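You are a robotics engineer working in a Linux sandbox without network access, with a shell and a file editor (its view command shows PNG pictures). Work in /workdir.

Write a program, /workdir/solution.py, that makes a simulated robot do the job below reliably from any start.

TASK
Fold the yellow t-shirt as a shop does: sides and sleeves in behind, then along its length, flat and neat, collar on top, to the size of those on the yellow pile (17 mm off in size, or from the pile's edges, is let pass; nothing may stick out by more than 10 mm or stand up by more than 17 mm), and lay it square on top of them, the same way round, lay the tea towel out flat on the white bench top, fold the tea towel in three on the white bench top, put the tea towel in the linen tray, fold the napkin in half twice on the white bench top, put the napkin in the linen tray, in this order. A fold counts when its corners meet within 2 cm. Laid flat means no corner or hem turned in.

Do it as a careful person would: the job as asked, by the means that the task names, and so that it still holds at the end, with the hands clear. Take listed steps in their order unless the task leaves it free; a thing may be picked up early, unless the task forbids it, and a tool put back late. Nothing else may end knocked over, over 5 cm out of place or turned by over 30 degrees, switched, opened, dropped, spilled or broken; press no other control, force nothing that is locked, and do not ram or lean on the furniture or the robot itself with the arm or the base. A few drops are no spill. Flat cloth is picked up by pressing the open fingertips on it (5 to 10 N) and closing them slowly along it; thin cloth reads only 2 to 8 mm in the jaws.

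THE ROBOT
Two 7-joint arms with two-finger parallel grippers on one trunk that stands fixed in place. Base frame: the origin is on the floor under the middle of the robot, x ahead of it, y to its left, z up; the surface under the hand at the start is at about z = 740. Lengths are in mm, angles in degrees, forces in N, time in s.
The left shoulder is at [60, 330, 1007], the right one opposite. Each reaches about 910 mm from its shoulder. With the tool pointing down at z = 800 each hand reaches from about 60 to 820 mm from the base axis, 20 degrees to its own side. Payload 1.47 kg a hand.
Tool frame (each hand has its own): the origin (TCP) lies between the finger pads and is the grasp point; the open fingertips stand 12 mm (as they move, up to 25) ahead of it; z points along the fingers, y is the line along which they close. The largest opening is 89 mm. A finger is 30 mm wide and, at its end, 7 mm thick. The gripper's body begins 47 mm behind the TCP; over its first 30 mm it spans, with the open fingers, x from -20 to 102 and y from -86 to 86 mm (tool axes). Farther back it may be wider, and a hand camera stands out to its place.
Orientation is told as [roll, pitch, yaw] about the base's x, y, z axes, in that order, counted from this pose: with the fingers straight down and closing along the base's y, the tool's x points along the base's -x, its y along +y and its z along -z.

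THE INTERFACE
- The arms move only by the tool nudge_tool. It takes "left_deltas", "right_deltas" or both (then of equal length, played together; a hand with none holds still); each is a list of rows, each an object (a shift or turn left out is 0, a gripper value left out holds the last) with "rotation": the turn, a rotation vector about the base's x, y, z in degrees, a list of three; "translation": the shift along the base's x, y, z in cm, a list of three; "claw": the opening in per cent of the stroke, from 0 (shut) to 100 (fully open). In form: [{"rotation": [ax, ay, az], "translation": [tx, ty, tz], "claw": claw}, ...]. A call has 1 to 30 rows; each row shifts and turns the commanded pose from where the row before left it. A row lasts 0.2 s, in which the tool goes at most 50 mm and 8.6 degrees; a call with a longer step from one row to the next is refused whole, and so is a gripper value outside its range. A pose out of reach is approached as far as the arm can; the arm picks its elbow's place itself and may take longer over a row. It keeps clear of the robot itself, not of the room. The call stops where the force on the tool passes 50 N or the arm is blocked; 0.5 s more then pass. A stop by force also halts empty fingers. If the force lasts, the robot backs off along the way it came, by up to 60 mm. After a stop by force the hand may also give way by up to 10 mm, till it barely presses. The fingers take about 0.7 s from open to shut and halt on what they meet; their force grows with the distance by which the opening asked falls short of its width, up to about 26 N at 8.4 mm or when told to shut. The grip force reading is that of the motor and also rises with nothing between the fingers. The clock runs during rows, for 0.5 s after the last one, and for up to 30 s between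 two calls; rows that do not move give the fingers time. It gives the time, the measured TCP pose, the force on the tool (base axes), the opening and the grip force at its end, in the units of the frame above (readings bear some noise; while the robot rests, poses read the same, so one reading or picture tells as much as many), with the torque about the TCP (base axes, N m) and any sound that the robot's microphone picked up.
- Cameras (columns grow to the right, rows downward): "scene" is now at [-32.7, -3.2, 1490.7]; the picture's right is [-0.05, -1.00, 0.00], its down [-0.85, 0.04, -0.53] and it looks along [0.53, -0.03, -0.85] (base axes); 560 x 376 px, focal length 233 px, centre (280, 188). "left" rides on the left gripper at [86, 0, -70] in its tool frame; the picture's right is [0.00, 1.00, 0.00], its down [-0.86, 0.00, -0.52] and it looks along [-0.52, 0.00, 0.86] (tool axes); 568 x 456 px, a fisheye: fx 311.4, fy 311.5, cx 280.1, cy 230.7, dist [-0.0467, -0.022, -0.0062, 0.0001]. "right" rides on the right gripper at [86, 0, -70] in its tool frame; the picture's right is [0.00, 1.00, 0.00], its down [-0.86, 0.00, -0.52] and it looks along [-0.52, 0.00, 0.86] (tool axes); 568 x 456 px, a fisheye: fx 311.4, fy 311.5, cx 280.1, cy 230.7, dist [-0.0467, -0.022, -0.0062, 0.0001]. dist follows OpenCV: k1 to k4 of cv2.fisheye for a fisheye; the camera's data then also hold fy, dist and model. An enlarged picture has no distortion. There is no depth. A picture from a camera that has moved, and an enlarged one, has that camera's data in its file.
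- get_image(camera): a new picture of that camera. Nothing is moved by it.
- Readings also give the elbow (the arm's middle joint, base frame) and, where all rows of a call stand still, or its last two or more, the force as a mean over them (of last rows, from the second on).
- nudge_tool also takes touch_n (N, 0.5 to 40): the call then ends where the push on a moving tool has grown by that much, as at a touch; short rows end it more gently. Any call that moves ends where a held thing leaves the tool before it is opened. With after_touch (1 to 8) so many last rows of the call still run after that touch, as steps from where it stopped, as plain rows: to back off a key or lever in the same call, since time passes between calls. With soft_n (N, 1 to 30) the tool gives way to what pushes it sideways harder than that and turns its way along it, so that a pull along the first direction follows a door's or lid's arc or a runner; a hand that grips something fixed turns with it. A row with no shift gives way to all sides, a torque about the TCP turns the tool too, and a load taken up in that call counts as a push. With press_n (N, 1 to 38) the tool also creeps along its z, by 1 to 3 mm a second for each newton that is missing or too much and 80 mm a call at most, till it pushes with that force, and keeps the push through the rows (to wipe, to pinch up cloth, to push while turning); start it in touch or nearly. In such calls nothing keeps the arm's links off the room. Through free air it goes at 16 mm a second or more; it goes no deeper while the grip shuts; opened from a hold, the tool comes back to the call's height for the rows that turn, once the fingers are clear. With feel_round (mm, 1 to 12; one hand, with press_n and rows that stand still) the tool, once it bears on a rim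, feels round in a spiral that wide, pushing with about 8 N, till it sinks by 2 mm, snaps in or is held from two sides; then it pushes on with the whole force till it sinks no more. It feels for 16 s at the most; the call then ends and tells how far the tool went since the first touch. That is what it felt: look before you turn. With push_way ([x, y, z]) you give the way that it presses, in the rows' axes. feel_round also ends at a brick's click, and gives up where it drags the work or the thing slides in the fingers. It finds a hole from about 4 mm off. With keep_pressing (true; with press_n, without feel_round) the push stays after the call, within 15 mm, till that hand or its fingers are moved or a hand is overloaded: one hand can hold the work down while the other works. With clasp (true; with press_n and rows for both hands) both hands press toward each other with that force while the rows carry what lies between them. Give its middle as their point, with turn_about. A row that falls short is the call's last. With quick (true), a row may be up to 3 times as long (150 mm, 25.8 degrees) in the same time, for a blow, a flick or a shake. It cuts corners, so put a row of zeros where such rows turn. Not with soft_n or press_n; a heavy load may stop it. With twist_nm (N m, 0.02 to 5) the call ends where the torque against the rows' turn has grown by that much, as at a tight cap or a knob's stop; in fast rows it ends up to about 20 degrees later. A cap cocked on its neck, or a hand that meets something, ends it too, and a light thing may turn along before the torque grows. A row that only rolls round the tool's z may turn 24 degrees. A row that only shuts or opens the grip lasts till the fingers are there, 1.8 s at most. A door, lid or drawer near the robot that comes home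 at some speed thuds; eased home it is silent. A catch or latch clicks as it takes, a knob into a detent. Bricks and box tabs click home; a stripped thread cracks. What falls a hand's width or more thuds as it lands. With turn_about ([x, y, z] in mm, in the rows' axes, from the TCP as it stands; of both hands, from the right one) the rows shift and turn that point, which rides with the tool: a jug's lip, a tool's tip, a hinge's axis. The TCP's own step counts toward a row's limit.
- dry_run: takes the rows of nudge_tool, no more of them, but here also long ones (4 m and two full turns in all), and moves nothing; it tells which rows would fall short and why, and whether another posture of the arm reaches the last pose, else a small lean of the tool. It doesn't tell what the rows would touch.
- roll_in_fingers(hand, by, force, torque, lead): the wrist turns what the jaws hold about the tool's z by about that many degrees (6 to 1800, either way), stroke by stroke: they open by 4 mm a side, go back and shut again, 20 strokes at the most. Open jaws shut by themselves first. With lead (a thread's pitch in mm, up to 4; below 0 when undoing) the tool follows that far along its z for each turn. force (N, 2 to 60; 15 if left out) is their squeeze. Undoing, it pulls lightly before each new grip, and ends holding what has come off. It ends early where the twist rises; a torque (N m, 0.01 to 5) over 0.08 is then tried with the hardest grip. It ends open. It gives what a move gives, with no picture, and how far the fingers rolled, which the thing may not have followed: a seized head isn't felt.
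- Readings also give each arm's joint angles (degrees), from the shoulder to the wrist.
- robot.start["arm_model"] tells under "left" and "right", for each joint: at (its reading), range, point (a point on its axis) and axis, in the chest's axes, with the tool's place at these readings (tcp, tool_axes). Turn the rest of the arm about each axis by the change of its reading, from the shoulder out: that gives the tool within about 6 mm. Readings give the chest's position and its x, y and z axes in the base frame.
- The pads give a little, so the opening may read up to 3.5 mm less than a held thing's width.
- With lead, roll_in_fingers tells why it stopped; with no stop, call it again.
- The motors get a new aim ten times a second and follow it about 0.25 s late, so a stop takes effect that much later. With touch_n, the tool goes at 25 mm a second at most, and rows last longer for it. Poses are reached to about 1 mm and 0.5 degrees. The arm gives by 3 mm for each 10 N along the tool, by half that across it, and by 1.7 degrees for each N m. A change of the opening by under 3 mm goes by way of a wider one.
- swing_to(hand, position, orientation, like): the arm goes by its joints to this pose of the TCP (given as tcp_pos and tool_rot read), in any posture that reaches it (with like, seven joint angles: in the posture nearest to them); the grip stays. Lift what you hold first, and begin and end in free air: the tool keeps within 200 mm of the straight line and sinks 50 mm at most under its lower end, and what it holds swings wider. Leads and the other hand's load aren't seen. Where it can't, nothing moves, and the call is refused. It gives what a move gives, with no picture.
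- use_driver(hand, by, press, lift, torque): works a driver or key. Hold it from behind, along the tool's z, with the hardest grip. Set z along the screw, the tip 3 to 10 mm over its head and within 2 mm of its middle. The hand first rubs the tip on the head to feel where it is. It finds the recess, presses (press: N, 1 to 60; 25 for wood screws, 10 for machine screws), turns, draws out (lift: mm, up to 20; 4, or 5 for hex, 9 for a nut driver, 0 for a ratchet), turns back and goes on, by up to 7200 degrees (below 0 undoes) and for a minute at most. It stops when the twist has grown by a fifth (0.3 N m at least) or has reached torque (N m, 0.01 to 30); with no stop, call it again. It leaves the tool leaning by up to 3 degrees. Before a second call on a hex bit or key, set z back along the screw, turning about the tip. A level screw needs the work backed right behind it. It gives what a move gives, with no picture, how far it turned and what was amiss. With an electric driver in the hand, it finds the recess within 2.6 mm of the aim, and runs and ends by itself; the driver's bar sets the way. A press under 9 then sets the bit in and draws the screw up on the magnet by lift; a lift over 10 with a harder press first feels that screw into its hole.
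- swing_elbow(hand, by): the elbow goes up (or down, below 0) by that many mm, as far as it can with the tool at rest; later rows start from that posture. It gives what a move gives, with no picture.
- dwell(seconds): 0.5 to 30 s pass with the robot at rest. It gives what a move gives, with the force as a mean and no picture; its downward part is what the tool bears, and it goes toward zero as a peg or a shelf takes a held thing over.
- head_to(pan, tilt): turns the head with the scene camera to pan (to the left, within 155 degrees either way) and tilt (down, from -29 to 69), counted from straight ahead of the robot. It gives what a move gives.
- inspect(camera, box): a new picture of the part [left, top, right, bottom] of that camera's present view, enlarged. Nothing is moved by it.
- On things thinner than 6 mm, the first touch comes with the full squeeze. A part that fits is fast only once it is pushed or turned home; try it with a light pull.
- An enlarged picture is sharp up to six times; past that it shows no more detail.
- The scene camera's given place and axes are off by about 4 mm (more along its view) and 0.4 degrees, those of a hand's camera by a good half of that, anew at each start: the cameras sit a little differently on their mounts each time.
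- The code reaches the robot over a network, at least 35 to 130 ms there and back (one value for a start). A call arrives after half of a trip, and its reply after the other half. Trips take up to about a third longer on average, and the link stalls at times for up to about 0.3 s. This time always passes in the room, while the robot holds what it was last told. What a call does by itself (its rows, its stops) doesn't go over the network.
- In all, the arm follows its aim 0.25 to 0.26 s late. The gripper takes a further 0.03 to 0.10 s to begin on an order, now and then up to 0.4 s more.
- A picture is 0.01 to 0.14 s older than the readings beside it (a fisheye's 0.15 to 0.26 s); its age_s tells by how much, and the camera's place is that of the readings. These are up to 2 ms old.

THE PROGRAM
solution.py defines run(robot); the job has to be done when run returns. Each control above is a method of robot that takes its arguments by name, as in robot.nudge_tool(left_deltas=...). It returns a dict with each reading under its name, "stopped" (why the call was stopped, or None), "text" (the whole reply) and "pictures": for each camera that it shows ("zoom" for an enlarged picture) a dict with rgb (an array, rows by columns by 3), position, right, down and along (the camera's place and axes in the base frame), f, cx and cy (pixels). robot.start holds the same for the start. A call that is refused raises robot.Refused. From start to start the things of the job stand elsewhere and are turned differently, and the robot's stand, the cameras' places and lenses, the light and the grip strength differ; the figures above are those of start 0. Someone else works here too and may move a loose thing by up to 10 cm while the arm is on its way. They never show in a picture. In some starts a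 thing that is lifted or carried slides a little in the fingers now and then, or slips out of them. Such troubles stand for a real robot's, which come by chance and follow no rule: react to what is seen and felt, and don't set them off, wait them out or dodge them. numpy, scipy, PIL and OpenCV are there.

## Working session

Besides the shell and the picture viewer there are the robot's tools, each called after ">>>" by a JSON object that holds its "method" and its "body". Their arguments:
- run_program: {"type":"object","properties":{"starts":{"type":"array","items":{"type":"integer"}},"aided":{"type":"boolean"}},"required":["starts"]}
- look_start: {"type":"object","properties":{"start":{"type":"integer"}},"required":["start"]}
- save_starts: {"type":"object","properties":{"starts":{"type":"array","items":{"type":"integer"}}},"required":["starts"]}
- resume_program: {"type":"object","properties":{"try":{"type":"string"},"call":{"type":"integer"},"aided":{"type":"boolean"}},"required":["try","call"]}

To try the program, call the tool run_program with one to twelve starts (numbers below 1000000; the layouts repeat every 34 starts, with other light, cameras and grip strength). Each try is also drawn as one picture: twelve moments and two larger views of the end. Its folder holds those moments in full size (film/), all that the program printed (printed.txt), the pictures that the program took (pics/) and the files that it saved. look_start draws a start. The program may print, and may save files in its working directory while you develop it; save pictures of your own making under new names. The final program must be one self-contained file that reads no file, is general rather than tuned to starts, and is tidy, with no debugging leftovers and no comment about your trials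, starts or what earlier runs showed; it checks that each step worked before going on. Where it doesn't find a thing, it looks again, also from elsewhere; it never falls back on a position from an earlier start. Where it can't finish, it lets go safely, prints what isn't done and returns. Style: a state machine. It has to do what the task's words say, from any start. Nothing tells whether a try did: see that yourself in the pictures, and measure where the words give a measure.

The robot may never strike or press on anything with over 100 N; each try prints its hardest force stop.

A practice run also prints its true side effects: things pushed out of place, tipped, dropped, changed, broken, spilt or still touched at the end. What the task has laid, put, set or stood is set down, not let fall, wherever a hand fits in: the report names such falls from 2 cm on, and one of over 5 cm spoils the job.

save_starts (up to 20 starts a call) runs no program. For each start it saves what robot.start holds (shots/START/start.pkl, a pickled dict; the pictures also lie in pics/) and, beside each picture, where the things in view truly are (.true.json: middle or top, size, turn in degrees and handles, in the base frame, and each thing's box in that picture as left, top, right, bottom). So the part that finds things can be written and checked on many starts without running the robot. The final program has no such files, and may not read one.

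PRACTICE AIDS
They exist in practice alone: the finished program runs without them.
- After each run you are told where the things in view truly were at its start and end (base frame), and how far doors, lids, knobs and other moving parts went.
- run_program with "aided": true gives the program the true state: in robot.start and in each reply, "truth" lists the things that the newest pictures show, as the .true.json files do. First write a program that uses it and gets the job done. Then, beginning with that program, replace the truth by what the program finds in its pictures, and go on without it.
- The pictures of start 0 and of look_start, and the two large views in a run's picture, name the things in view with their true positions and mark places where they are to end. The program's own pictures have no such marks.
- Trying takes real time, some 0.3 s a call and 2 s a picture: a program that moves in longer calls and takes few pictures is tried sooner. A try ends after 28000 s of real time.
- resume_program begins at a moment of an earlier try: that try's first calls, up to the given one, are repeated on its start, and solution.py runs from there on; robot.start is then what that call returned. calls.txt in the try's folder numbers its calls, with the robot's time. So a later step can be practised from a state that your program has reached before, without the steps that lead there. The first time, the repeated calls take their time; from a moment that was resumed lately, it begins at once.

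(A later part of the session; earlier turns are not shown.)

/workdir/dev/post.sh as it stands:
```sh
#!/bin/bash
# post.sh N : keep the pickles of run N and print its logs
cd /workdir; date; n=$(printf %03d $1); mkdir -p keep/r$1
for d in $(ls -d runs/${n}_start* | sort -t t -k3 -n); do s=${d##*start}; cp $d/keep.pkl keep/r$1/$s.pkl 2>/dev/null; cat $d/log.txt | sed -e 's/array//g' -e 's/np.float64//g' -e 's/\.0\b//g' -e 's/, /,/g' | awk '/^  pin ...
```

>>> {"method": "run_program", "body": {"starts": [2,9,10,1,28,29,11,13,0,12,32,31], "aided": true}}

```text
start 2: the program ran to its end; ended at 132 s after 49 calls; force stops 0; side effects: none; picture: runs/039_start2/film.png
truly, at the start (base frame, mm): yellow t-shirt middle [456.0, 70.0, 742.0], its own corners (two of the hem, then the upper outer ends) [[224.0, 237.0, 742.0], [225.0, -96.0, 742.0], [571.0, -182.0, 743.0], [571.0, 323.0, 743.0]], the middle of its top edge [659.0, 70.0, 742.0], 100% lying open; tea towel middle [357.0, 433.0, 758.0], its own corners [[300.0, 500.0, 741.0], [387.0, 568.0, 752.0], [407.0, 317.0, 741.0], [280.0, 305.0, 741.0]], 28% lying open; white bench top top [565.0, 70.0, 740.0], turned 90.0 degrees; tray top [704.0, 574.0, 745.0], turned -97.0 degrees; napkin middle [363.0, -372.0, 740.0], its own corners [[196.0, -280.0, 740.0], [271.0, -539.0, 740.0], [530.0, -464.0, 740.0], [455.0, -205.0, 740.0]], 100% lying open; linen tray middle [704.0, 574.0, 755.0], turned -97.0 degrees; folded yellow t-shirt middle [754.0, -271.0, 771.0], turned -101.0 degrees; folded yellow t-shirt middle [761.0, -266.0, 750.0], turned -104.0 degrees
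truly, at the end (base frame, mm): yellow t-shirt middle [456.0, 70.0, 742.0], its own corners (two of the hem, then the upper outer ends) [[224.0, 237.0, 742.0], [225.0, -96.0, 742.0], [571.0, -182.0, 743.0], [571.0, 323.0, 743.0]], the middle of its top edge [659.0, 70.0, 742.0], 100% lying open; tea towel middle [357.0, 433.0, 758.0], its own corners [[300.0, 500.0, 741.0], [387.0, 568.0, 752.0], [407.0, 317.0, 741.0], [280.0, 305.0, 741.0]], 28% lying open; white bench top top [565.0, 70.0, 740.0], turned 90.0 degrees; tray top [704.0, 574.0, 745.0], turned -97.0 degrees; napkin middle [370.0, -355.0, 741.0], its own corners [[310.0, -252.0, 740.0], [360.0, -464.0, 740.0], [404.0, -487.0, 741.0], [426.0, -259.0, 740.0]], 27% lying open; linen tray middle [704.0, 574.0, 755.0], turned -97.0 degrees; folded yellow t-shirt middle [754.0, -271.0, 771.0], turned -101.0 degrees
Trying to fold the napkin in half: the napkin was not held.
Not done: fold the napkin in half; fold the napkin in half again; put the napkin in the tray.

start 9: the program ran to its end; ended at 95 s after 46 calls; force stops 0; side effects: none; picture: runs/039_start9/film.png
truly, at the start (base frame, mm): yellow t-shirt middle [456.0, 70.0, 742.0], its own corners (two of the hem, then the upper outer ends) [[224.0, 237.0, 742.0], [225.0, -96.0, 742.0], [571.0, -182.0, 743.0], [571.0, 323.0, 743.0]], the middle of its top edge [659.0, 70.0, 742.0], 100% lying open; tea towel middle [357.0, 433.0, 758.0], its own corners [[300.0, 500.0, 741.0], [387.0, 568.0, 752.0], [407.0, 317.0, 741.0], [280.0, 305.0, 741.0]], 28% lying open; white bench top top [565.0, 70.0, 740.0], turned 90.0 degrees; tray top [742.0, 691.0, 745.0], turned 101.0 degrees; napkin middle [345.0, -375.0, 740.0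], its own corners [[186.0, -269.0, 740.0], [239.0, -534.0, 740.0], [504.0, -481.0, 740.0], [451.0, -216.0, 740.0]], 100% lying open
truly, at the end (base frame, mm): yellow t-shirt middle [456.0, 70.0, 742.0], its own corners (two of the hem, then the upper outer ends) [[224.0, 237.0, 742.0], [225.0, -96.0, 742.0], [571.0, -182.0, 743.0], [571.0, 323.0, 743.0]], the middle of its top edge [659.0, 70.0, 742.0], 100% lying open; tea towel middle [357.0, 433.0, 758.0], its own corners [[300.0, 500.0, 741.0], [387.0, 568.0, 752.0], [407.0, 317.0, 741.0], [280.0, 305.0, 741.0]], 28% lying open; white bench top top [565.0, 70.0, 740.0], turned 90.0 degrees; tray top [742.0, 691.0, 745.0], turned 101.0 degrees; napkin middle [364.0, -315.0, 742.0], its own corners [[239.0, -354.0, 746.0], [481.0, -318.0, 744.0], [493.0, -349.0, 740.0], [251.0, -371.0, 740.0]], 28% lying open; linen tray middle [742.0, 691.0, 755.0], turned 101.0 degrees; folded yellow t-shirt middle [767.0, -292.0, 771.0], turned -113.0 degrees
Trying to fold the napkin in half: the napkin does not lie folded in half.
Not done: fold the napkin in half; fold the napkin in half again; put the napkin in the tray.

start 10: the program ran to its end; ended at 108 s after 50 calls; force stops 0; side effects: none; picture: runs/039_start10/film.png
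truly, at the start (base frame, mm): yellow t-shirt middle [456.0, 70.0, 742.0], its own corners (two of the hem, then the upper outer ends) [[224.0, 237.0, 742.0], [225.0, -96.0, 742.0], [571.0, -182.0, 743.0], [571.0, 323.0, 743.0]], the middle of its top edge [659.0, 70.0, 742.0], 100% lying open; tea towel middle [357.0, 433.0, 758.0], its own corners [[300.0, 500.0, 741.0], [387.0, 568.0, 752.0], [407.0, 317.0, 741.0], [280.0, 305.0, 741.0]], 28% lying open; white bench top top [565.0, 70.0, 740.0], turned 90.0 degrees; tray top [679.0, 525.0, 745.0], turned -21.0 degrees; napkin middle [334.0, -362.0, 740.0], its own corners [[187.0, -241.0, 740.0], [213.0, -509.0, 740.0], [482.0, -483.0, 740.0], [455.0, -214.0, 740.0]], 100% lying open; linen tray middle [679.0, 525.0, 755.0], turned -21.0 degrees
truly, at the end (base frame, mm): yellow t-shirt middle [456.0, 70.0, 742.0], its own corners (two of the hem, then the upper outer ends) [[224.0, 237.0, 742.0], [225.0, -96.0, 742.0], [571.0, -182.0, 743.0], [571.0, 323.0, 743.0]], the middle of its top edge [659.0, 70.0, 742.0], 100% lying open; tea towel middle [357.0, 433.0, 758.0], its own corners [[300.0, 500.0, 741.0], [387.0, 568.0, 752.0], [407.0, 317.0, 741.0], [280.0, 305.0, 741.0]], 28% lying open; white bench top top [565.0, 70.0, 740.0], turned 90.0 degrees; tray top [679.0, 525.0, 745.0], turned -21.0 degrees; napkin middle [364.0, -217.0, 742.0], its own corners [[259.0, -261.0, 740.0], [479.0, -243.0, 740.0], [476.0, -263.0, 740.0], [260.0, -229.0, 740.0]], 23% lying open; linen tray middle [679.0, 525.0, 755.0], turned -21.0 degrees; folded yellow t-shirt middle [709.0, -313.0, 771.0], turned -80.0 degrees; folded yellow t-shirt middle [713.0, -306.0, 750.0], turned -82.0 degrees
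Trying to fold the napkin in half: the napkin does not lie folded in half.
Not done: fold the napkin in half; fold the napkin in half again; put the napkin in the tray.

start 1: the program ran to its end; ended at 106 s after 62 calls; force stops 0; side effects: none; picture: runs/039_start1/film.png
truly, at the start (base frame, mm): yellow t-shirt middle [456.0, -30.0, 742.0], its own corners (two of the hem, then the upper outer ends) [[225.0, 137.0, 742.0], [225.0, -196.0, 742.0], [571.0, -282.0, 743.0], [571.0, 223.0, 743.0]], the middle of its top edge [659.0, -30.0, 742.0], 100% lying open; tea towel middle [357.0, 333.0, 758.0], its own corners [[300.0, 400.0, 741.0], [387.0, 468.0, 752.0], [407.0, 217.0, 741.0], [280.0, 205.0, 741.0]], 28% lying open; white bench top top [565.0, -30.0, 740.0], turned 90.0 degrees; tray top [652.0, 369.0, 745.0], turned -4.0 degrees; napkin middle [384.0, -475.0, 740.0], its own corners [[239.0, -351.0, 740.0], [260.0, -620.0, 740.0], [529.0, -599.0, 740.0], [508.0, -330.0, 740.0]], 100% lying open; linen tray middle [652.0, 369.0, 755.0], turned -4.0 degrees
truly, at the end (base frame, mm): yellow t-shirt middle [456.0, -30.0, 742.0], its own corners (two of the hem, then the upper outer ends) [[225.0, 137.0, 742.0], [225.0, -196.0, 742.0], [571.0, -282.0, 743.0], [571.0, 223.0, 743.0]], the middle of its top edge [659.0, -30.0, 742.0], 100% lying open; tea towel middle [357.0, 333.0, 758.0], its own corners [[300.0, 400.0, 741.0], [387.0, 468.0, 752.0], [407.0, 217.0, 741.0], [280.0, 205.0, 741.0]], 28% lying open; white bench top top [565.0, -30.0, 740.0], turned 90.0 degrees; tray top [652.0, 369.0, 745.0], turned -4.0 degrees; napkin middle [373.0, -587.0, 745.0], its own corners [[439.0, -624.0, 741.0], [444.0, -638.0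, 741.0], [443.0, -642.0, 740.0], [430.0, -618.0, 744.0]], 22% lying open; linen tray middle [652.0, 369.0, 755.0], turned -4.0 degrees; folded yellow t-shirt middle [772.0, -317.0, 771.0], turned -68.0 degrees
Not done: put the napkin in the tray.

start 28: the program ran to its end; ended at 59 s after 30 calls; force stops 0; side effects: the physics blew up; ew napkin is still touched; pressed on wally+ with the arm or base; pressed on show rail with the arm or base; pressed on table with the arm or base; picture: runs/039_start28/film.png
truly, at the start (base frame, mm): yellow t-shirt middle [456.0, 70.0, 742.0], its own corners (two of the hem, then the upper outer ends) [[224.0, 237.0, 742.0], [225.0, -96.0, 742.0], [571.0, -182.0, 743.0], [571.0, 323.0, 743.0]], the middle of its top edge [659.0, 70.0, 742.0], 100% lying open; tea towel middle [357.0, 433.0, 758.0], its own corners [[300.0, 500.0, 741.0], [387.0, 568.0, 752.0], [407.0, 317.0, 741.0], [280.0, 305.0, 741.0]], 28% lying open; white bench top top [565.0, 70.0, 740.0], turned 90.0 degrees; tray top [731.0, 579.0, 745.0], turned -32.0 degrees; napkin middle [370.0, -380.0, 740.0], its own corners [[279.0, -212.0, 740.0], [202.0, -471.0, 740.0], [461.0, -548.0, 740.0], [538.0, -289.0, 740.0]], 100% lying open; linen tray middle [731.0, 579.0, 755.0], turned -32.0 degrees
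Stopped: stopped in row 1: the simulation cannot go on; the commanded pose is now the measured one.
Not done: fold the napkin in half; fold the napkin in half again; put the napkin in the tray.

start 29: the program ran to its end; ended at 62 s after 34 calls; force stops 0; side effects: none; picture: runs/039_start29/film.png
truly, at the start (base frame, mm): yellow t-shirt middle [456.0, 70.0, 742.0], its own corners (two of the hem, then the upper outer ends) [[225.0, 237.0, 742.0], [225.0, -96.0, 742.0], [571.0, -182.0, 743.0], [571.0, 322.0, 743.0]], the middle of its top edge [659.0, 70.0, 742.0], 100% lying open; tea towel middle [357.0, 433.0, 758.0], its own corners [[300.0, 500.0, 741.0], [388.0, 568.0, 752.0], [407.0, 317.0, 741.0], [280.0, 305.0, 741.0]], 28% lying open; white bench top top [565.0, 70.0, 740.0], turned 90.0 degrees; tray top [774.0, 616.0, 745.0], turned -75.0 degrees; napkin middle [385.0, -369.0, 740.0], its own corners [[231.0, -256.0, 740.0], [272.0, -523.0, 740.0], [539.0, -482.0, 740.0], [498.0, -215.0, 740.0]], 100% lying open; folded yellow t-shirt middle [653.0, -318.0, 771.0], turned -84.0 degrees; folded yellow t-shirt middle [658.0, -311.0, 750.0], turned -87.0 degrees; linen tray middle [774.0, 616.0, 755.0], turned -75.0 degrees
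truly, at the end (base frame, mm): yellow t-shirt middle [456.0, 70.0, 742.0], its own corners (two of the hem, then the upper outer ends) [[225.0, 237.0, 742.0], [225.0, -96.0, 742.0], [571.0, -182.0, 743.0], [571.0, 322.0, 743.0]], the middle of its top edge [659.0, 70.0, 742.0], 100% lying open; tea towel middle [357.0, 433.0, 758.0], its own corners [[300.0, 500.0, 741.0], [388.0, 568.0, 752.0], [407.0, 317.0, 741.0], [280.0, 305.0, 741.0]], 28% lying open; white bench top top [565.0, 70.0, 740.0], turned 90.0 degrees; tray top [774.0, 616.0, 745.0], turned -75.0 degrees; napkin middle [370.0, -225.0, 744.0], its own corners [[243.0, -285.0, 740.0], [497.0, -279.0, 742.0], [499.0, -281.0, 741.0], [265.0, -288.0, 741.0]], 37% lying open; folded yellow t-shirt middle [653.0, -318.0, 771.0], turned -84.0 degrees; folded yellow t-shirt middle [658.0, -311.0, 750.0], turned -87.0 degrees; linen tray middle [774.0, 616.0, 755.0], turned -75.0 degrees
Trying to fold the napkin in half: the napkin does not lie folded in half.
Not done: fold the napkin in half; fold the napkin in half again; put the napkin in the tray.

start 11: the program ran to its end; ended at 56 s after 35 calls; force stops 0; side effects: the physics blew up; pressed on wally+ with the arm or base; pressed on show rail with the arm or base; pressed on table with the arm or base; picture: runs/039_start11/film.png
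truly, at the start (base frame, mm): yellow t-shirt middle [456.0, -30.0, 742.0], its own corners (two of the hem, then the upper outer ends) [[225.0, 137.0, 742.0], [225.0, -196.0, 742.0], [571.0, -282.0, 743.0], [571.0, 222.0, 743.0]], the middle of its top edge [659.0, -30.0, 742.0], 100% lying open; tea towel middle [357.0, 333.0, 758.0], its own corners [[300.0, 400.0, 741.0], [388.0, 468.0, 752.0], [407.0, 217.0, 741.0], [280.0, 205.0, 741.0]], 28% lying open; white bench top top [565.0, -30.0, 740.0], turned 90.0 degrees; tray top [565.0, 643.0, 745.0], turned -8.0 degrees; napkin middle [386.0, -473.0, 740.0], its own corners [[256.0, -333.0, 740.0], [246.0, -603.0, 740.0], [516.0, -613.0, 740.0], [526.0, -343.0, 740.0]], 100% lying open
Stopped: stopped in row 1: the simulation cannot go on; the commanded pose is now the measured one.
Not done: fold the napkin in half; fold the napkin in half again; put the napkin in the tray.

start 13: the program ran to its end; ended at 86 s after 50 calls; force stops 0; side effects: none; picture: runs/039_start13/film.png
truly, at the start (base frame, mm): yellow t-shirt middle [506.0, -30.0, 742.0], its own corners (two of the hem, then the upper outer ends) [[275.0, 137.0, 742.0], [275.0, -196.0, 742.0], [621.0, -282.0, 743.0], [621.0, 222.0, 743.0]], the middle of its top edge [709.0, -30.0, 742.0], 100% lying open; tea towel middle [407.0, 333.0, 758.0], its own corners [[350.0, 400.0, 741.0], [438.0, 468.0, 752.0], [457.0, 217.0, 741.0], [330.0, 205.0, 741.0]], 28% lying open; white bench top top [615.0, -30.0, 740.0], turned 90.0 degrees; tray top [708.0, 449.0, 745.0], turned -87.0 degrees; napkin middle [435.0, -479.0, 740.0], its own corners [[286.0, -359.0, 740.0], [315.0, -628.0, 740.0], [584.0, -599.0, 740.0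], [555.0, -330.0, 740.0]], 100% lying open
truly, at the end (base frame, mm): yellow t-shirt middle [506.0, -30.0, 742.0], its own corners (two of the hem, then the upper outer ends) [[275.0, 137.0, 742.0], [275.0, -196.0, 742.0], [621.0, -282.0, 742.0], [621.0, 222.0, 743.0]], the middle of its top edge [709.0, -30.0, 742.0], 100% lying open; tea towel middle [407.0, 333.0, 758.0], its own corners [[350.0, 400.0, 741.0], [438.0, 468.0, 752.0], [457.0, 217.0, 741.0], [330.0, 205.0, 741.0]], 28% lying open; white bench top top [615.0, -30.0, 740.0], turned 90.0 degrees; tray top [708.0, 449.0, 745.0], turned -87.0 degrees; napkin middle [402.0, -338.0, 741.0], its own corners [[288.0, -362.0, 741.0], [521.0, -349.0, 743.0], [516.0, -423.0, 740.0], [274.0, -385.0, 742.0]], 35% lying open; folded yellow t-shirt middle [685.0, -450.0, 771.0], turned -93.0 degrees; folded yellow t-shirt middle [691.0, -444.0, 750.0], turned -95.0 degrees; linen tray middle [708.0, 449.0, 755.0], turned -87.0 degrees
Trying to fold the napkin in half: the napkin does not lie folded in half.
Not done: fold the napkin in half; fold the napkin in half again; put the napkin in the tray.

start 0: the program ran to its end; ended at 145 s after 63 calls; force stops 0; side effects: none; picture: runs/039_start0/film.png
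truly, at the start (base frame, mm): yellow t-shirt middle [456.0, 120.0, 742.0], its own corners (two of the hem, then the upper outer ends) [[225.0, 287.0, 742.0], [225.0, -46.0, 742.0], [571.0, -132.0, 743.0], [571.0, 372.0, 743.0]], the middle of its top edge [659.0, 120.0, 742.0], 100% lying open; tea towel middle [357.0, 483.0, 758.0], its own corners [[300.0, 550.0, 741.0], [388.0, 618.0, 752.0], [407.0, 367.0, 741.0], [280.0, 355.0, 741.0]], 28% lying open; white bench top top [565.0, 120.0, 740.0], turned 90.0 degrees; tray top [602.0, 702.0, 745.0], turned -95.0 degrees; napkin middle [387.0, -344.0, 740.0], its own corners [[219.0, -254.0, 740.0], [298.0, -513.0, 740.0], [555.0, -432.0, 740.0], [478.0, -177.0, 740.0]], 100% lying open; linen tray middle [602.0, 702.0, 755.0], turned -95.0 degrees; folded yellow t-shirt middle [632.0, -317.0, 771.0], turned -88.0 degrees; folded yellow t-shirt middle [637.0, -310.0, 750.0], turned -91.0 degrees
truly, at the end (base frame, mm): yellow t-shirt middle [456.0, 121.0, 742.0], its own corners (two of the hem, then the upper outer ends) [[225.0, 287.0, 742.0], [227.0, -46.0, 743.0], [562.0, -129.0, 741.0], [571.0, 372.0, 742.0]], the middle of its top edge [659.0, 120.0, 742.0], 100% lying open; tea towel middle [357.0, 483.0, 758.0], its own corners [[300.0, 550.0, 741.0], [388.0, 618.0, 752.0], [407.0, 367.0, 741.0], [280.0, 355.0, 741.0]], 28% lying open; white bench top top [565.0, 120.0, 740.0], turned 90.0 degrees; tray top [602.0, 702.0, 745.0], turned -95.0 degrees; napkin middle [355.0, -225.0, 744.0], its own corners [[223.0, -280.0, 740.0], [238.0, -191.0, 742.0], [478.0, -251.0, 755.0], [475.0, -263.0, 767.0]], 33% lying open; folded yellow t-shirt middle [632.0, -315.0, 771.0], turned -89.0 degrees; linen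 tray middle [602.0, 702.0, 755.0], turned -95.0 degrees; folded yellow t-shirt middle [637.0, -309.0, 750.0], turned -92.0 degrees
Trying to fold the napkin in half: the napkin does not lie folded in half.
Not done: fold the napkin in half; fold the napkin in half again; put the napkin in the tray.

start 12: the program ran to its end; ended at 53 s after 35 calls; force stops 1, the hardest at 50 N; side effects: none; picture: runs/039_start12/film.png
truly, at the start (base frame, mm): yellow t-shirt middle [456.0, 70.0, 742.0], its own corners (two of the hem, then the upper outer ends) [[224.0, 237.0, 742.0], [225.0, -96.0, 742.0], [571.0, -182.0, 743.0], [571.0, 323.0, 743.0]], the middle of its top edge [659.0, 70.0, 742.0], 100% lying open; tea towel middle [357.0, 433.0, 758.0], its own corners [[300.0, 500.0, 741.0], [387.0, 568.0, 752.0], [407.0, 317.0, 741.0], [280.0, 305.0, 741.0]], 28% lying open; white bench top top [565.0, 70.0, 740.0], turned 90.0 degrees; tray top [727.0, 635.0, 745.0], turned -5.0 degrees; napkin middle [365.0, -383.0, 740.0], its own corners [[220.0, -259.0, 740.0], [241.0, -528.0, 740.0], [510.0, -507.0, 740.0], [489.0, -238.0, 740.0]], 100% lying open; folded yellow t-shirt middle [730.0, -322.0, 771.0], turned -56.0 degrees; linen tray middle [727.0, 635.0, 755.0], turned -5.0 degrees; folded yellow t-shirt middle [731.0, -314.0, 750.0], turned -59.0 degrees
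truly, at the end (base frame, mm): yellow t-shirt middle [456.0, 70.0, 742.0], its own corners (two of the hem, then the upper outer ends) [[224.0, 237.0, 742.0], [225.0, -96.0, 742.0], [570.0, -182.0, 742.0], [571.0, 323.0, 743.0]], the middle of its top edge [659.0, 70.0, 742.0], 100% lying open; tea towel middle [357.0, 433.0, 758.0], its own corners [[300.0, 500.0, 741.0], [387.0, 568.0, 752.0], [407.0, 317.0, 741.0], [280.0, 305.0, 741.0]], 28% lying open; white bench top top [565.0, 70.0, 740.0], turned 90.0 degrees; tray top [727.0, 635.0, 745.0], turned -5.0 degrees; napkin middle [341.0, -213.0, 740.0], its own corners [[208.0, -76.0, 740.0], [204.0, -346.0, 740.0], [474.0, -351.0, 740.0], [478.0, -83.0, 740.0]], 100% lying open; linen tray middle [727.0, 635.0, 755.0], turned -5.0 degrees; folded yellow t-shirt middle [730.0, -322.0, 771.0], turned -56.0 degrees; folded yellow t-shirt middle [731.0, -314.0, 750.0], turned -59.0 degrees
Trying to fold the napkin in half: the left hand cannot get to where it is needed.
Not done: fold the napkin in half; fold the napkin in half again; put the napkin in the tray.

start 32: the program ran to its end; ended at 90 s after 50 calls; force stops 0; side effects: none; picture: runs/039_start32/film.png
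truly, at the start (base frame, mm): yellow t-shirt middle [506.0, 70.0, 742.0], its own corners (two of the hem, then the upper outer ends) [[275.0, 237.0, 742.0], [275.0, -96.0, 742.0], [621.0, -182.0, 743.0], [621.0, 322.0, 743.0]], the middle of its top edge [709.0, 70.0, 742.0], 100% lying open; tea towel middle [407.0, 433.0, 758.0], its own corners [[350.0, 500.0, 741.0], [438.0, 568.0, 752.0], [457.0, 317.0, 741.0], [330.0, 305.0, 741.0]], 28% lying open; white bench top top [615.0, 70.0, 740.0], turned 90.0 degrees; tray top [766.0, 603.0, 745.0], turned 135.0 degrees; napkin middle [422.0, -372.0, 740.0], its own corners [[322.0, -210.0, 740.0], [260.0, -472.0, 740.0], [522.0, -534.0, 740.0], [584.0, -272.0, 740.0]], 100% lying open
truly, at the end (base frame, mm): yellow t-shirt middle [506.0, 71.0, 742.0], its own corners (two of the hem, then the upper outer ends) [[275.0, 237.0, 742.0], [276.0, -95.0, 746.0], [611.0, -179.0, 741.0], [621.0, 322.0, 742.0]], the middle of its top edge [709.0, 70.0, 742.0], 100% lying open; tea towel middle [407.0, 433.0, 758.0], its own corners [[350.0, 500.0, 741.0], [438.0, 568.0, 752.0], [457.0, 317.0, 741.0], [330.0, 305.0, 741.0]], 28% lying open; white bench top top [615.0, 70.0, 740.0], turned 90.0 degrees; tray top [766.0, 603.0, 745.0], turned 135.0 degrees; napkin middle [421.0, -256.0, 742.0], its own corners [[279.0, -291.0, 740.0], [303.0, -311.0, 741.0], [561.0, -261.0, 740.0], [540.0, -316.0, 740.0]], 33% lying open; folded yellow t-shirt middle [721.0, -355.0, 771.0], turned -82.0 degrees; folded yellow t-shirt middle [726.0, -348.0, 750.0], turned -85.0 degrees; linen tray middle [766.0, 603.0, 755.0], turned 135.0 degrees
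Trying to fold the napkin in half: the napkin does not lie folded in half.
Not done: fold the napkin in half; fold the napkin in half again; put the napkin in the tray.

start 31: the program ran to its end; ended at 118 s after 58 calls; force stops 0; side effects: none; picture: runs/039_start31/film.png
truly, at the start (base frame, mm): yellow t-shirt middle [556.0, 70.0, 742.0], its own corners (two of the hem, then the upper outer ends) [[324.0, 237.0, 742.0], [325.0, -96.0, 742.0], [671.0, -182.0, 743.0], [671.0, 323.0, 743.0]], the middle of its top edge [759.0, 70.0, 742.0], 100% lying open; tea towel middle [457.0, 433.0, 758.0], its own corners [[400.0, 500.0, 741.0], [487.0, 568.0, 752.0], [507.0, 317.0, 741.0], [380.0, 305.0, 741.0]], 28% lying open; white bench top top [665.0, 70.0, 740.0], turned 90.0 degrees; tray top [713.0, 528.0, 745.0], turned -99.0 degrees; napkin middle [474.0, -366.0, 740.0], its own corners [[374.0, -203.0, 740.0], [311.0, -466.0, 740.0], [574.0, -529.0, 740.0], [637.0, -266.0, 740.0]], 100% lying open; linen tray middle [713.0, 528.0, 755.0], turned -99.0 degrees
truly, at the end (base frame, mm): yellow t-shirt middle [576.0, -175.0, 747.0], its own corners (two of the hem, then the upper outer ends) [[425.0, 13.0, 742.0], [366.0, -315.0, 745.0], [609.0, -252.0, 787.0], [713.0, 27.0, 741.0]], the middle of its top edge [727.0, -238.0, 742.0], 75% lying open; tea towel middle [457.0, 433.0, 758.0], its own corners [[400.0, 500.0, 741.0], [487.0, 568.0, 752.0], [507.0, 317.0, 741.0], [380.0, 305.0, 741.0]], 28% lying open; white bench top top [665.0, 70.0, 740.0], turned 90.0 degrees; tray top [713.0, 528.0, 745.0], turned -99.0 degrees; napkin middle [417.0, -282.0, 749.0], its own corners [[319.0, -290.0, 741.0], [340.0, -200.0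, 740.0], [451.0, -300.0, 740.0], [479.0, -268.0, 740.0]], 20% lying open; linen tray middle [713.0, 528.0, 755.0], turned -99.0 degrees
Trying to fold the napkin in half: the napkin does not lie folded in half.
Not done: fold the napkin in half; fold the napkin in half again; put the napkin in the tray.
```

```bash
cd /workdir; dev/post.sh 39 | sed -e 's/\[[0-9]*\/[0-9]*\] //' | grep -v ">>" | cut -c1-170
```

```text
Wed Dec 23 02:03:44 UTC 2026

L 0 half_turn=1 rub_back=8
  fetch_n (342,-131) 1.4deg 267x270 [-2,-11] [270,267,225,262] p(l0 r0) p(l0 r1.6) p(l0.1 )
  STOP halve_napkin nudge_tool stopped in row 15 (left hand): the held thing left the tool; the commanded pose is now the measured one p(l0.1 ) p(l1.8 )
  halve_n (357,-239) 4.3deg 254x84 gaps [12,90] [[-136,-30],[-115,57],[120,-21],[116,-32]] top 27

L 1 
  fetch_n (370,-397) 4.2deg 268x268 [-1,0] [271,270,270,270] p(l1.7 r1.8)
  halve_n (373,-332) 0.7deg 266x103 gaps [5,5] [[-135,-48],[133,-48],[133,-53],[-137,-53]] top 3
   brink (297,-595) 1.7deg 266x102 over 22 [[-135,-37],[132,-50],[132,-53],[-131,-26]]
  quarter_n (375,-593) 5.7deg 130x104 SPREAD 27 [[60,-38],[64,-52],[62,-56],[52,-31]] top 25

L 2 
  fetch_n (364,-370) 16.2deg 266x266 [-1,-2] [270,270,270,270] p(l0.3 r0) p(l0.1 r0.1) p(l0 r0.3) p(l0 r0) p(l0 r0)
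  STOP halve_napkin nudge_tool stopped in row 10 (right hand): the held thing left the tool; the commanded pose is now the measured one
  STOP halve_napkin nudge_tool stopped in row 8 (right hand): the held thing left the tool; the commanded pose is now the measured one p(l0.2 r1.6)
  halve_n (364,-370) 16.2deg 266x266 gaps [50,116] [[-19,128],[-30,-89],[6,-123],[91,89]] top 11

L 9 half_more=14
  fetch_n (346,-375) 11.6deg 268x268 [-1,0] [270,270,270,270] p(l0 r0) p(l0 r0) p(l2 r0.2) p(r1.9 )
  halve_n (363,-327) -0.1deg 254x73 gaps [21,33] [[-124,-27],[118,10],[130,-21],[-112,-44]] top 9

L 10 half_y=-330
  fetch_n (334,-362) 5.7deg 269x268 [0,0] [269,270,270,269] p(l0.1 r0.1) p(l0 r0.1) p(l0.1 r1.8) p(l0 ) p(l2 )
  halve_n (367,-225) 1.4deg 240x61 gaps [20,32] [[-109,-33],[111,-20],[108,-40],[-107,-1]] top 11

L 11 half_creep=12
  fetch_n (371,-395) -1.8deg 270x270 [-1,0] [270,270,270,270] p(l0 r0.3)

L 12 half_turn=1 rub_back=8
  fetch_n (341,-222) -0.6deg 267x249 [0,8] [270,270,268,270]
  STOP halve_napkin swing_to stopped (left hand): the force on the tool passed its limit at 50 N (the readings are from after the stop) (hand on the other arm)
  STOP halve_napkin nudge_tool stopped in row 1 (left hand): the arm was blocked (arm near the other arm); the commanded pose is now the measured one
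  STOP halve_napkin swing_to stopped (left hand): the arm was blocked (hand on the other arm); the commanded pose is now the measured one
  STOP halve_napkin nudge_tool stopped in row 2 (left hand): the arm was blocked (hand on the other arm); the commanded pose is now the measured one
  STOP halve_napkin swing_to stopped (left hand): the arm was blocked (arm near the other arm); the commanded pose is now the measured one
  STOP halve_napkin nudge_tool stopped in row 2 (left hand): the arm was blocked (hand on the other arm); the commanded pose is now the measured one
  STOP halve_napkin nudge_tool stopped in row 1 (left hand): the arm was blocked (hand on the other arm); the commanded pose is now the measured one
  halve_n (341,-222) -0.6deg 267x249 gaps [268,270] [[-135,145],[-136,-125],[134,-128],[135,140]] top 0

L 13 half_creep=12 half_y=-330
  fetch_n (415,-379) 6.3deg 270x270 [0,-1] [270,270,269,270] p(l0.1 r0) p(l2 r1.7)
  halve_n (399,-353) -5.7deg 252x91 gaps [27,74] [[-110,-20],[121,16],[123,-58],[-122,-44]] top 12

L 28 half_creep=12
  fetch_n (370,-380) -16.7deg 271x271 [0,0] [270,270,270,270]
  STOP halve_napkin nudge_tool stopped in row 3 (right hand): the held thing left the tool; the commanded pose is now the measured one p(l0 r0)
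  STOP halve_napkin nudge_tool stopped in row 3 (right hand): the held thing left the tool; the commanded pose is now the measured one
  STOP halve_napkin nudge_tool stopped in row 3 (right hand): the held thing left the tool; the commanded pose is now the measured one p(l0 r0.3)
  STOP halve_napkin nudge_tool stopped in row 3 (right hand): the held thing left the tool; the commanded pose is now the measured one p(l0 r0)

L 29 half_creep=12 half_more=14
  fetch_n (384,-369) 8.8deg 267x266 [1,0] [270,270,270,270] p(l1.4 r1.8)
  halve_n (369,-233) 0.8deg 254x94 gaps [3,22] [[-127,-50],[127,-48],[129,-50],[-105,-54]] top 24

L 31 half_turn=1 rub_back=8
  fetch_n (446,-143) 1.5deg 274x271 [0,-4] [269,270,243,265] p(l0 r2.2) p(l0 ) p(l0.2 ) p(l1.6 )
  halve_n (398,-285) -36.7deg 162x67 gaps [43,92] [[-61,-51],[-98,34],[51,20],[55,62]] top 37

L 32 half_turn=1 rub_back=8 half_more=14
  fetch_n (394,-177) -0.4deg 270x270 [0,-1] [270,270,266,268] p(l0.3 r0) p(l2.1 r1.9)
  halve_n (415,-266) -1.8deg 264x75 gaps [31,59] [[-135,-30],[-110,-49],[146,9],[127,-46]] top 12
```

```bash
cd /workdir; ls; wc -l src/*.py dev/j.py dev/var.py dev/hook.py; cat dev/b.sh; cat dev/var.py
```

```text
__pycache__
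dev
keep
pics
runs
shots
solution.py
src
start0
view
  199 src/a_core.py
  301 src/b_vision.py
  134 src/c_cloth.py
  214 src/d_shirt.py
  144 src/e_linen.py
  134 src/f_napkin.py
  281 src/g_job.py
  103 dev/j.py
    4 dev/var.py
   32 dev/hook.py
 1546 total
#!/bin/bash
cd /workdir; dev/mk.sh src/a_core.py src/b_vision.py src/c_cloth.py src/d_shirt.py src/e_linen.py src/f_napkin.py "$@" && python3 dev/names.py; date
MODE='napkin'; STOP_AFTER='quarter_napkin'
VARIANTS={2:dict(),9:dict(HALF_MORE=14),10:dict(HALF_Y=-330),1:dict(),
 28:dict(HALF_CREEP=12),29:dict(HALF_CREEP=12,HALF_MORE=14),11:dict(HALF_CREEP=12),13:dict(HALF_CREEP=12,HALF_Y=-330),
 0:dict(HALF_TURN=1,RUB_BACK=8),12:dict(HALF_TURN=1,RUB_BACK=8),32:dict(HALF_TURN=1,RUB_BACK=8,HALF_MORE=14),31:dict(HALF_TURN=1,RUB_BACK=8)}
```

```bash
cd /workdir; cat src/a_core.py src/f_napkin.py
```

```text
"""Fold the t-shirt onto its pile, then fold the tea towel and the napkin into the linen tray.

Lengths are in mm and angles in degrees, in the base frame; heights count from the bench top.
A cloth is folded by pinching up a ridge along the fold line, lifting it and laying it over.
"""
import math
from collections import namedtuple

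import cv2
import numpy as np
from scipy.optimize import least_squares
from scipy.spatial.transform import Rotation

HANDS = ("left", "right")
SIDE = {"left": 1, "right": -1}
SHOULDER = {hand: np.array([60.0, 330.0 * SIDE[hand], 1007.0]) for hand in HANDS}
WRIST_REACH = 628.0
STROKE = 89.0
BENCH_Z = 740.0
HELD = 0.6                                  # the jaws read more than this with cloth in them
STILL = {"translation": [0, 0, 0]}


class Failed(Exception):
    """A step did not work; the text tells what is amiss."""


class Halted(Exception):
    """The robot takes no more orders."""


# ---------------------------------------------------------------- geometry

def unit(degrees):
    return np.array([math.cos(math.radians(degrees)), math.sin(math.radians(degrees))])


def bearing(vector):
    return math.degrees(math.atan2(vector[1], vector[0]))


def length(vector):
    return float(np.linalg.norm(vector))


def nearest(angle, to=0.0, period=360.0):
    """The angle, shifted by whole periods to lie nearest to another."""
    return to + (angle - to + period / 2) % period - period / 2


def orient(heading, tilt=0.0, roll=0.0):
    """Tool axes. The heading is the camera's side; the fingers close square to it.

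    A tilt points the fingers toward the heading, a roll to its left.
    """
    return Rotation.from_euler("yxz", [-tilt, roll, heading], degrees=True).as_matrix() @ np.diag([1.0, -1.0, -1.0])


def tip_ahead(opening):
    return float(np.interp(opening, [0, 20, 35, 53, 70, 89], [25, 24.8, 23.8, 21.5, 17.8, 12]))


def wrist_distance(hand, position, axes):
    flange = position - axes[:, 2] * 247
    aside = SHOULDER[hand] - flange
    aside -= axes[:, 2] * (aside @ axes[:, 2])
    return length(flange + aside / length(aside) * 76 - SHOULDER[hand])


def within_reach(hand, xy, axes, place):
    """The pose place(axes), with the fingers leaning away from the shoulder as far as the reach needs."""
    hinge = np.r_[unit(bearing(np.asarray(xy) - SHOULDER[hand][:2]) - 90), 0]
    for lean in range(0, 58, 2):
        leaning = Rotation.from_rotvec(hinge * lean, degrees=True).as_matrix() @ axes
        position = place(leaning)
        if wrist_distance(hand, position, leaning) <= WRIST_REACH:
            break
    return position, leaning


def pose(hand, xy, height, heading, tilt=0.0, roll=0.0, opening=3.0):
    """The pose with the fingertips over xy and their lowest corner at that height."""
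    def place(axes):
        corner = 15 * abs(axes[2, 0]) + (opening / 2 + 7) * abs(axes[2, 1])
        return np.array([xy[0], xy[1], BENCH_Z + height + corner]) - axes[:, 2] * tip_ahead(opening)
    return within_reach(hand, xy, orient(heading, tilt, roll), place)


def viewpoint(hand, xy, height, heading, distance):
    """The pose from which the hand's camera sees a point clear of the fingers."""
    sight = np.array([-math.sin(math.radians(18)), 0, math.cos(math.radians(18))])
    def place(axes):
        return np.array([xy[0], xy[1], BENCH_Z + height]) - axes @ (sight * distance + [86, 0, -70])
    return within_reach(hand, xy, orient(heading, 18), place)


def roll_pitch_yaw(axes):
    return Rotation.from_matrix(axes @ orient(180)).as_euler("xyz", degrees=True)


# ---------------------------------------------------------------- arms

class Arms:
    """Moves the two arms and keeps their latest readings."""

    def __init__(self, robot):
        self.robot = robot
        self.readings = dict(robot.start)

    def call(self, name, **arguments):
        reply = getattr(self.robot, name)(**arguments)
        self.readings.update(reply)
        if "cannot go on" in (reply.get("stopped") or ""):
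            raise Halted(reply["stopped"])
        return reply

    def position(self, hand):
        return np.array(self.readings[hand + "_tcp_pos"], float)

    def axes(self, hand):
        return Rotation.from_euler("xyz", self.readings[hand + "_tool_rot"], degrees=True).as_matrix() @ orient(180)

    def opening(self, hand):
        return self.readings[hand + "_gripper_width"]

    def tip(self, hand):
        return self.position(hand) + self.axes(hand)[:, 2] * tip_ahead(self.opening(hand))

    def play(self, rows, **options):
        """Plays each hand's rows; returns why they were stopped, or None."""
        for first in range(0, len(next(iter(rows.values()))), 30):
            part = {hand + "_deltas": own[first:first + 30] for hand, own in rows.items()}
            stopped = self.call("nudge_tool", **part, **options)["stopped"]
            if stopped:
                return stopped
        return None

    def press(self, rows, force):
        return self.play(rows, press_n=force, push_way=[0, 0, -1])

    def move(self, steps, speed=200, turn=40, rest=0, **options):
        """Goes through steps, each {hand: (position, axes[, opening])}; None keeps a value."""
        now = {hand: (self.position(hand), self.axes(hand)) for hand in steps[0]}
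        rows = {hand: [] for hand in now}
        for step in steps:
            legs, count = {}, 1
            for hand, goal in step.items():
                position, axes, opening = (tuple(goal) + (None, None))[:3]
                position = now[hand][0] if position is None else np.asarray(position, float)
                axes = now[hand][1] if axes is None else axes
                shift = position - now[hand][0]
                spin = Rotation.from_matrix(axes @ now[hand][1].T).as_rotvec(degrees=True)
                count = max(count, math.ceil(length(shift) / speed / 0.2), math.ceil(length(spin) / turn / 0.2))
                legs[hand], now[hand] = (shift, spin, opening), (position, axes)
            for hand, (shift, spin, opening) in legs.items():
                row = {"translation": (shift / count / 10).tolist(), "rotation": (spin / count).tolist()}
                if opening is not None:
                    row["claw"] = claw(opening)
                rows[hand] += [row] * count
        return self.play({hand: own + [STILL] * rest for hand, own in rows.items()}, **options)

    def shift(self, hands, *offsets, **options):
        """Goes through offsets from the present positions; their y counts outward on each side."""
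        return self.move([{hand: (self.position(hand) + np.multiply(offset, [1, SIDE[hand], 1]),) for hand in hands}
                          for offset in offsets], **options)

    def open(self, hands, opening):
        self.move([{hand: (None, None, opening) for hand in hands}], rest=1)

    def swing(self, hand, goal):
        """Goes through free air to a pose, with the elbow up."""
        position, axes = goal[:2]
        angles = roll_pitch_yaw(axes)
        wrist = bearing(position - axes[:, 2] * 150 - SHOULDER[hand])
        like = [-SIDE[hand] * wrist, 20, 0, 100, 0, 60, (SIDE[hand] * (angles[2] - wrist)) % 360 - 180]
        for _ in range(3):
            try:
                self.call("swing_to", hand=hand, position=np.asarray(position, float).tolist(), orientation=angles.tolist(),
                          like=[float(angle) for angle in like])
            except self.robot.Refused:
                self.move([{hand: (np.maximum((self.position(hand) + position) / 2, [330, -900, BENCH_Z + 200]),)}])
                continue
            if length(self.position(hand) - position) < 30:
                return
            self.shift([hand], (0, 0, 80))
        raise Failed(f"the {hand} hand cannot get to where it is needed")

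    def stow(self, hands=None):
        """Takes the hands out of the scene camera's way, the one farther out on its own side first."""
        for hand in hands or sorted(HANDS, key=lambda hand: -SIDE[hand] * self.position(hand)[1]):
            goal = np.array([470.0, 500.0 * SIDE[hand], 1030.0])
            if length(self.position(hand) - goal) > 10:
                self.swing(hand, (goal, orient(0)))


def claw(opening):
    return float(np.clip(opening / STROKE * 100, 0, 100))


# ---------------------------------------------------------------- the napkin

NAPKIN_SIZE = 270.0
SLIDE_AT = (15.0, 100.0)
HALF_Y = -300.0
HALF_MORE, HALF_TAUT = 6.0, 0.5
HALF_INSET = 22.0
HALF_OPENING, HALF_FORCE, HALF_PACE = 78.0, 10.5, 11.0
HALF_TURN, HALF_CREEP = 0, 0.0
HALF_ROLL, HALF_DRAG = 48.0, 35.0
BRINK_Y = -595.0            # here the robot's plate leaves the bench's front edge free
OVERHANG = 23.0
TIP_GAP = 1.0               # between the fingertips and the front edge
TAKE_ROLL = 70.0
RUB_FORCE, RUB_AT, RUB_BACK = 3.0, 25.0, -8.0
QUARTER_AT = 45.0           # from the open side to the hand
QUARTER_APEX, QUARTER_ROLL, QUARTER_SHORT = 95.0, 35.0, -1.0
CREASE_ROLL, CREASE_DRAG, CREASE_ASIDE = 40.0, 55.0, 30.0


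def find_flat_napkin(eyes):
    """The box of the flat napkin, as the mean of two looks from opposite sides."""
    rough = eyes.find("napkin", "pink")
    outlines = [choose(eyes.from_above("right", rough.middle, 0, 400, heading).outlines("pink"), rough.middle) or rough
                for heading in (90, -90)]
    boxes = [outline.sides(outline.box()) for outline in outlines]
    boxes = [box for box in boxes if box.measures(*[(NAPKIN_SIZE - 9, NAPKIN_SIZE + 9)] * 2)] or boxes
    return boxes[0].toward(boxes[-1], 0.5)


def left_reaches(box, spare=0.0):
    """Tells whether the upright left hand reaches the left end of the napkin's middle line."""
    spot = np.r_[box.at(0, box.wide / 2 - HALF_INSET), BENCH_Z + 15]
    return wrist_distance("left", spot, orient(box.direction - 90)) < WRIST_REACH - spare


def slide_napkin(arms, box, front):
    """Slides the flat napkin into the left hand's reach."""
    back = max(0.0, box.corners()[:, 0].min() - front - 10)
    places = [box.moved(box.middle + [-min(back, 0.2 * way), way]) for way in range(20, 260, 10)]
    place = next((place for place in places if left_reaches(place, 12)), places[-1])
    rub(arms, "right", [(step.at(*SLIDE_AT), step.direction) for step in (box, place)], 0, 2.0, heading=-90)


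def clear_of(pile, x, margin):
    """The least y at which the right hand, with its camera ahead, passes the pile at that x."""
    rim = pile.rim()
    return max([-1000.0, *rim[rim[:, 0] < x + 140, 1] + margin])


def fold_in_half(arms, box, end, guard):
    """Lifts the napkin by its middle line, turns it and lays it down double, with the crease at the end and to the left."""
    grip, hang = box.wide / 2 - HALF_INSET, (box.long - HALF_OPENING) / 2 + HALF_MORE
    ridge = Ridge(arms, right=(-grip, -90, 0), left=(grip, -90, 0))
    box = box.turned(HALF_TURN)
    held = ridge.pinch(box.middle, box.direction, HALF_OPENING, force=HALF_FORCE, pace=HALF_PACE, respread=True, creep=HALF_CREEP, guard=guard)
    if held:
        ridge.sweep(box.middle, box.direction, [(0, 50), (0, hang + 60)], speed=130)
        ridge = Ridge(arms, right=(-grip - HALF_TAUT, -90, 0), left=(grip + HALF_TAUT, -90, 0))
        start = end - [0, hang + HALF_DRAG]
        ridge.carry([(box.middle + (start - box.middle) * share, box.direction + (90 - box.direction) * share, hang + 60, HALF_ROLL * share)
                     for share in np.linspace(0.1, 1, 10)], speed=150)
        ridge.lay(end, 90, hang, 4, HALF_ROLL, drag=HALF_DRAG)
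        held = ridge.held()
        ridge.release(end, 90, 3, HALF_ROLL)
    else:
        ridge.abandon(box.middle, box.direction, 4)
    withdraw(arms, apart=0)
    return held


def find_folded(eyes, xy, height, front=None):
    """The box of the folded napkin; given the front edge, only of its part on the bench."""
    picture = eyes.from_above("right", xy, height, 300)
    if front is not None:
        picture.hide(Box((front - 97, xy[1]), 0, 200, 500))
    outline = choose(picture.outlines("pink", height, 2500), xy) or eyes.find("napkin", "pink", height)
    return outline.sides(outline.box())


def slide_to_brink(arms, box, end):
    """Slides the folded napkin to that box, with the hand going a little farther as the cloth lags."""
    end = end.moved(end.at(-3 * np.sign(box.middle[0] - end.middle[0])))
    if box.long > 1.5 * box.wide:
        route = [box, end.moved((end.middle[0] + OVERHANG + 8, BRINK_Y + 80)), end] if box.middle[1] > BRINK_Y + 100 else [box, end]
        rub(arms, "right", [(step.at(RUB_BACK, RUB_AT - box.wide / 2), step.direction) for step in route], 2, RUB_FORCE, heading=-90)
    else:
        rub(arms, "right", [(step.at(OVERHANG + 30 - box.long / 2), step.direction) for step in (box, end)], 12, RUB_FORCE,
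            heading=0, opening=box.wide - 45)


def take_overhang(arms, box, front, left, height):
    """Takes the end that sticks out between level jaws; gives the fingertips' place."""
    end = box.at(-box.long / 2, left)
    spot = end + unit(box.direction) * (front - TIP_GAP - end[0])
    axes = orient(box.direction - 90, 0, TAKE_ROLL)

    def at(back, up):
        return {"right": (np.r_[spot - unit(box.direction) * back, BENCH_Z + height + up] - axes[:, 2] * tip_ahead(10), axes, 48)}

    arms.swing("right", at(55, 120)["right"])
    arms.move([at(55, 0)], rest=1)
    arms.move([at(8, 0)], speed=100)
    arms.move([at(0, 0)], touch_n=4)
    arms.play({"right": [{"claw": claw(width), "translation": [0, 0, 0.001]} for width in (36, 26, 16, 9)] + [{"claw": 0}, STILL]})
    if arms.opening("right") < HELD:
        arms.open(["right"], 48)
        arms.move([at(55, 0), at(55, 120)])
        raise Failed("the napkin's end was not caught")
    return arms.tip("right")[:2]


def fold_over(arms, box, front):
    """Turns the near end of the halved napkin over onto its far end."""
    spot = take_overhang(arms, box, front, QUARTER_AT - box.wide / 2, 0)
    way = -2 * box.local(spot)[0] - QUARTER_SHORT
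    ridge = Ridge(arms, right=(0, -90, 0))
    ridge.sweep(spot, box.direction, [(0.02 * way, 12, 10 - TAKE_ROLL), (0.13 * way, 45, -30), (0.42 * way, QUARTER_APEX, -5),
                                      (0.7 * way, 0.8 * QUARTER_APEX, QUARTER_ROLL / 2), (0.92 * way, 35, QUARTER_ROLL),
                                      (way, 7, QUARTER_ROLL)], speed=110)
    ridge.release(spot + unit(box.direction) * way, box.direction, 6, QUARTER_ROLL)


def carry_napkin(arms, box, front, tray, floor=12.0):
    """Takes the folded napkin by its second crease, which holds all layers, and lays it on the towel."""
    spot = take_overhang(arms, box, front, 0, 2)
    hang = box.long / 2 - box.local(spot)[0]
    ridge, end, toward = Ridge(arms, right=(0, 90, 0)), tray.at(0, box.long / 2 - hang - CREASE_ASIDE), tray.direction - 90
    ridge.sweep(spot, box.direction + 180, [(-5, 20, TAKE_ROLL - 10), (-50, 90, 35), (-130, hang + 130, 20)], speed=130)
    ridge.sweep(end, toward, [(-hang, hang + 130, 20)], speed=170)
    ridge.lay(end, toward, hang, floor + 5, CREASE_ROLL, floor=floor, drag=CREASE_DRAG, speed=100)
    ridge.release(end, toward, floor + 4, CREASE_ROLL, opening=32)
```

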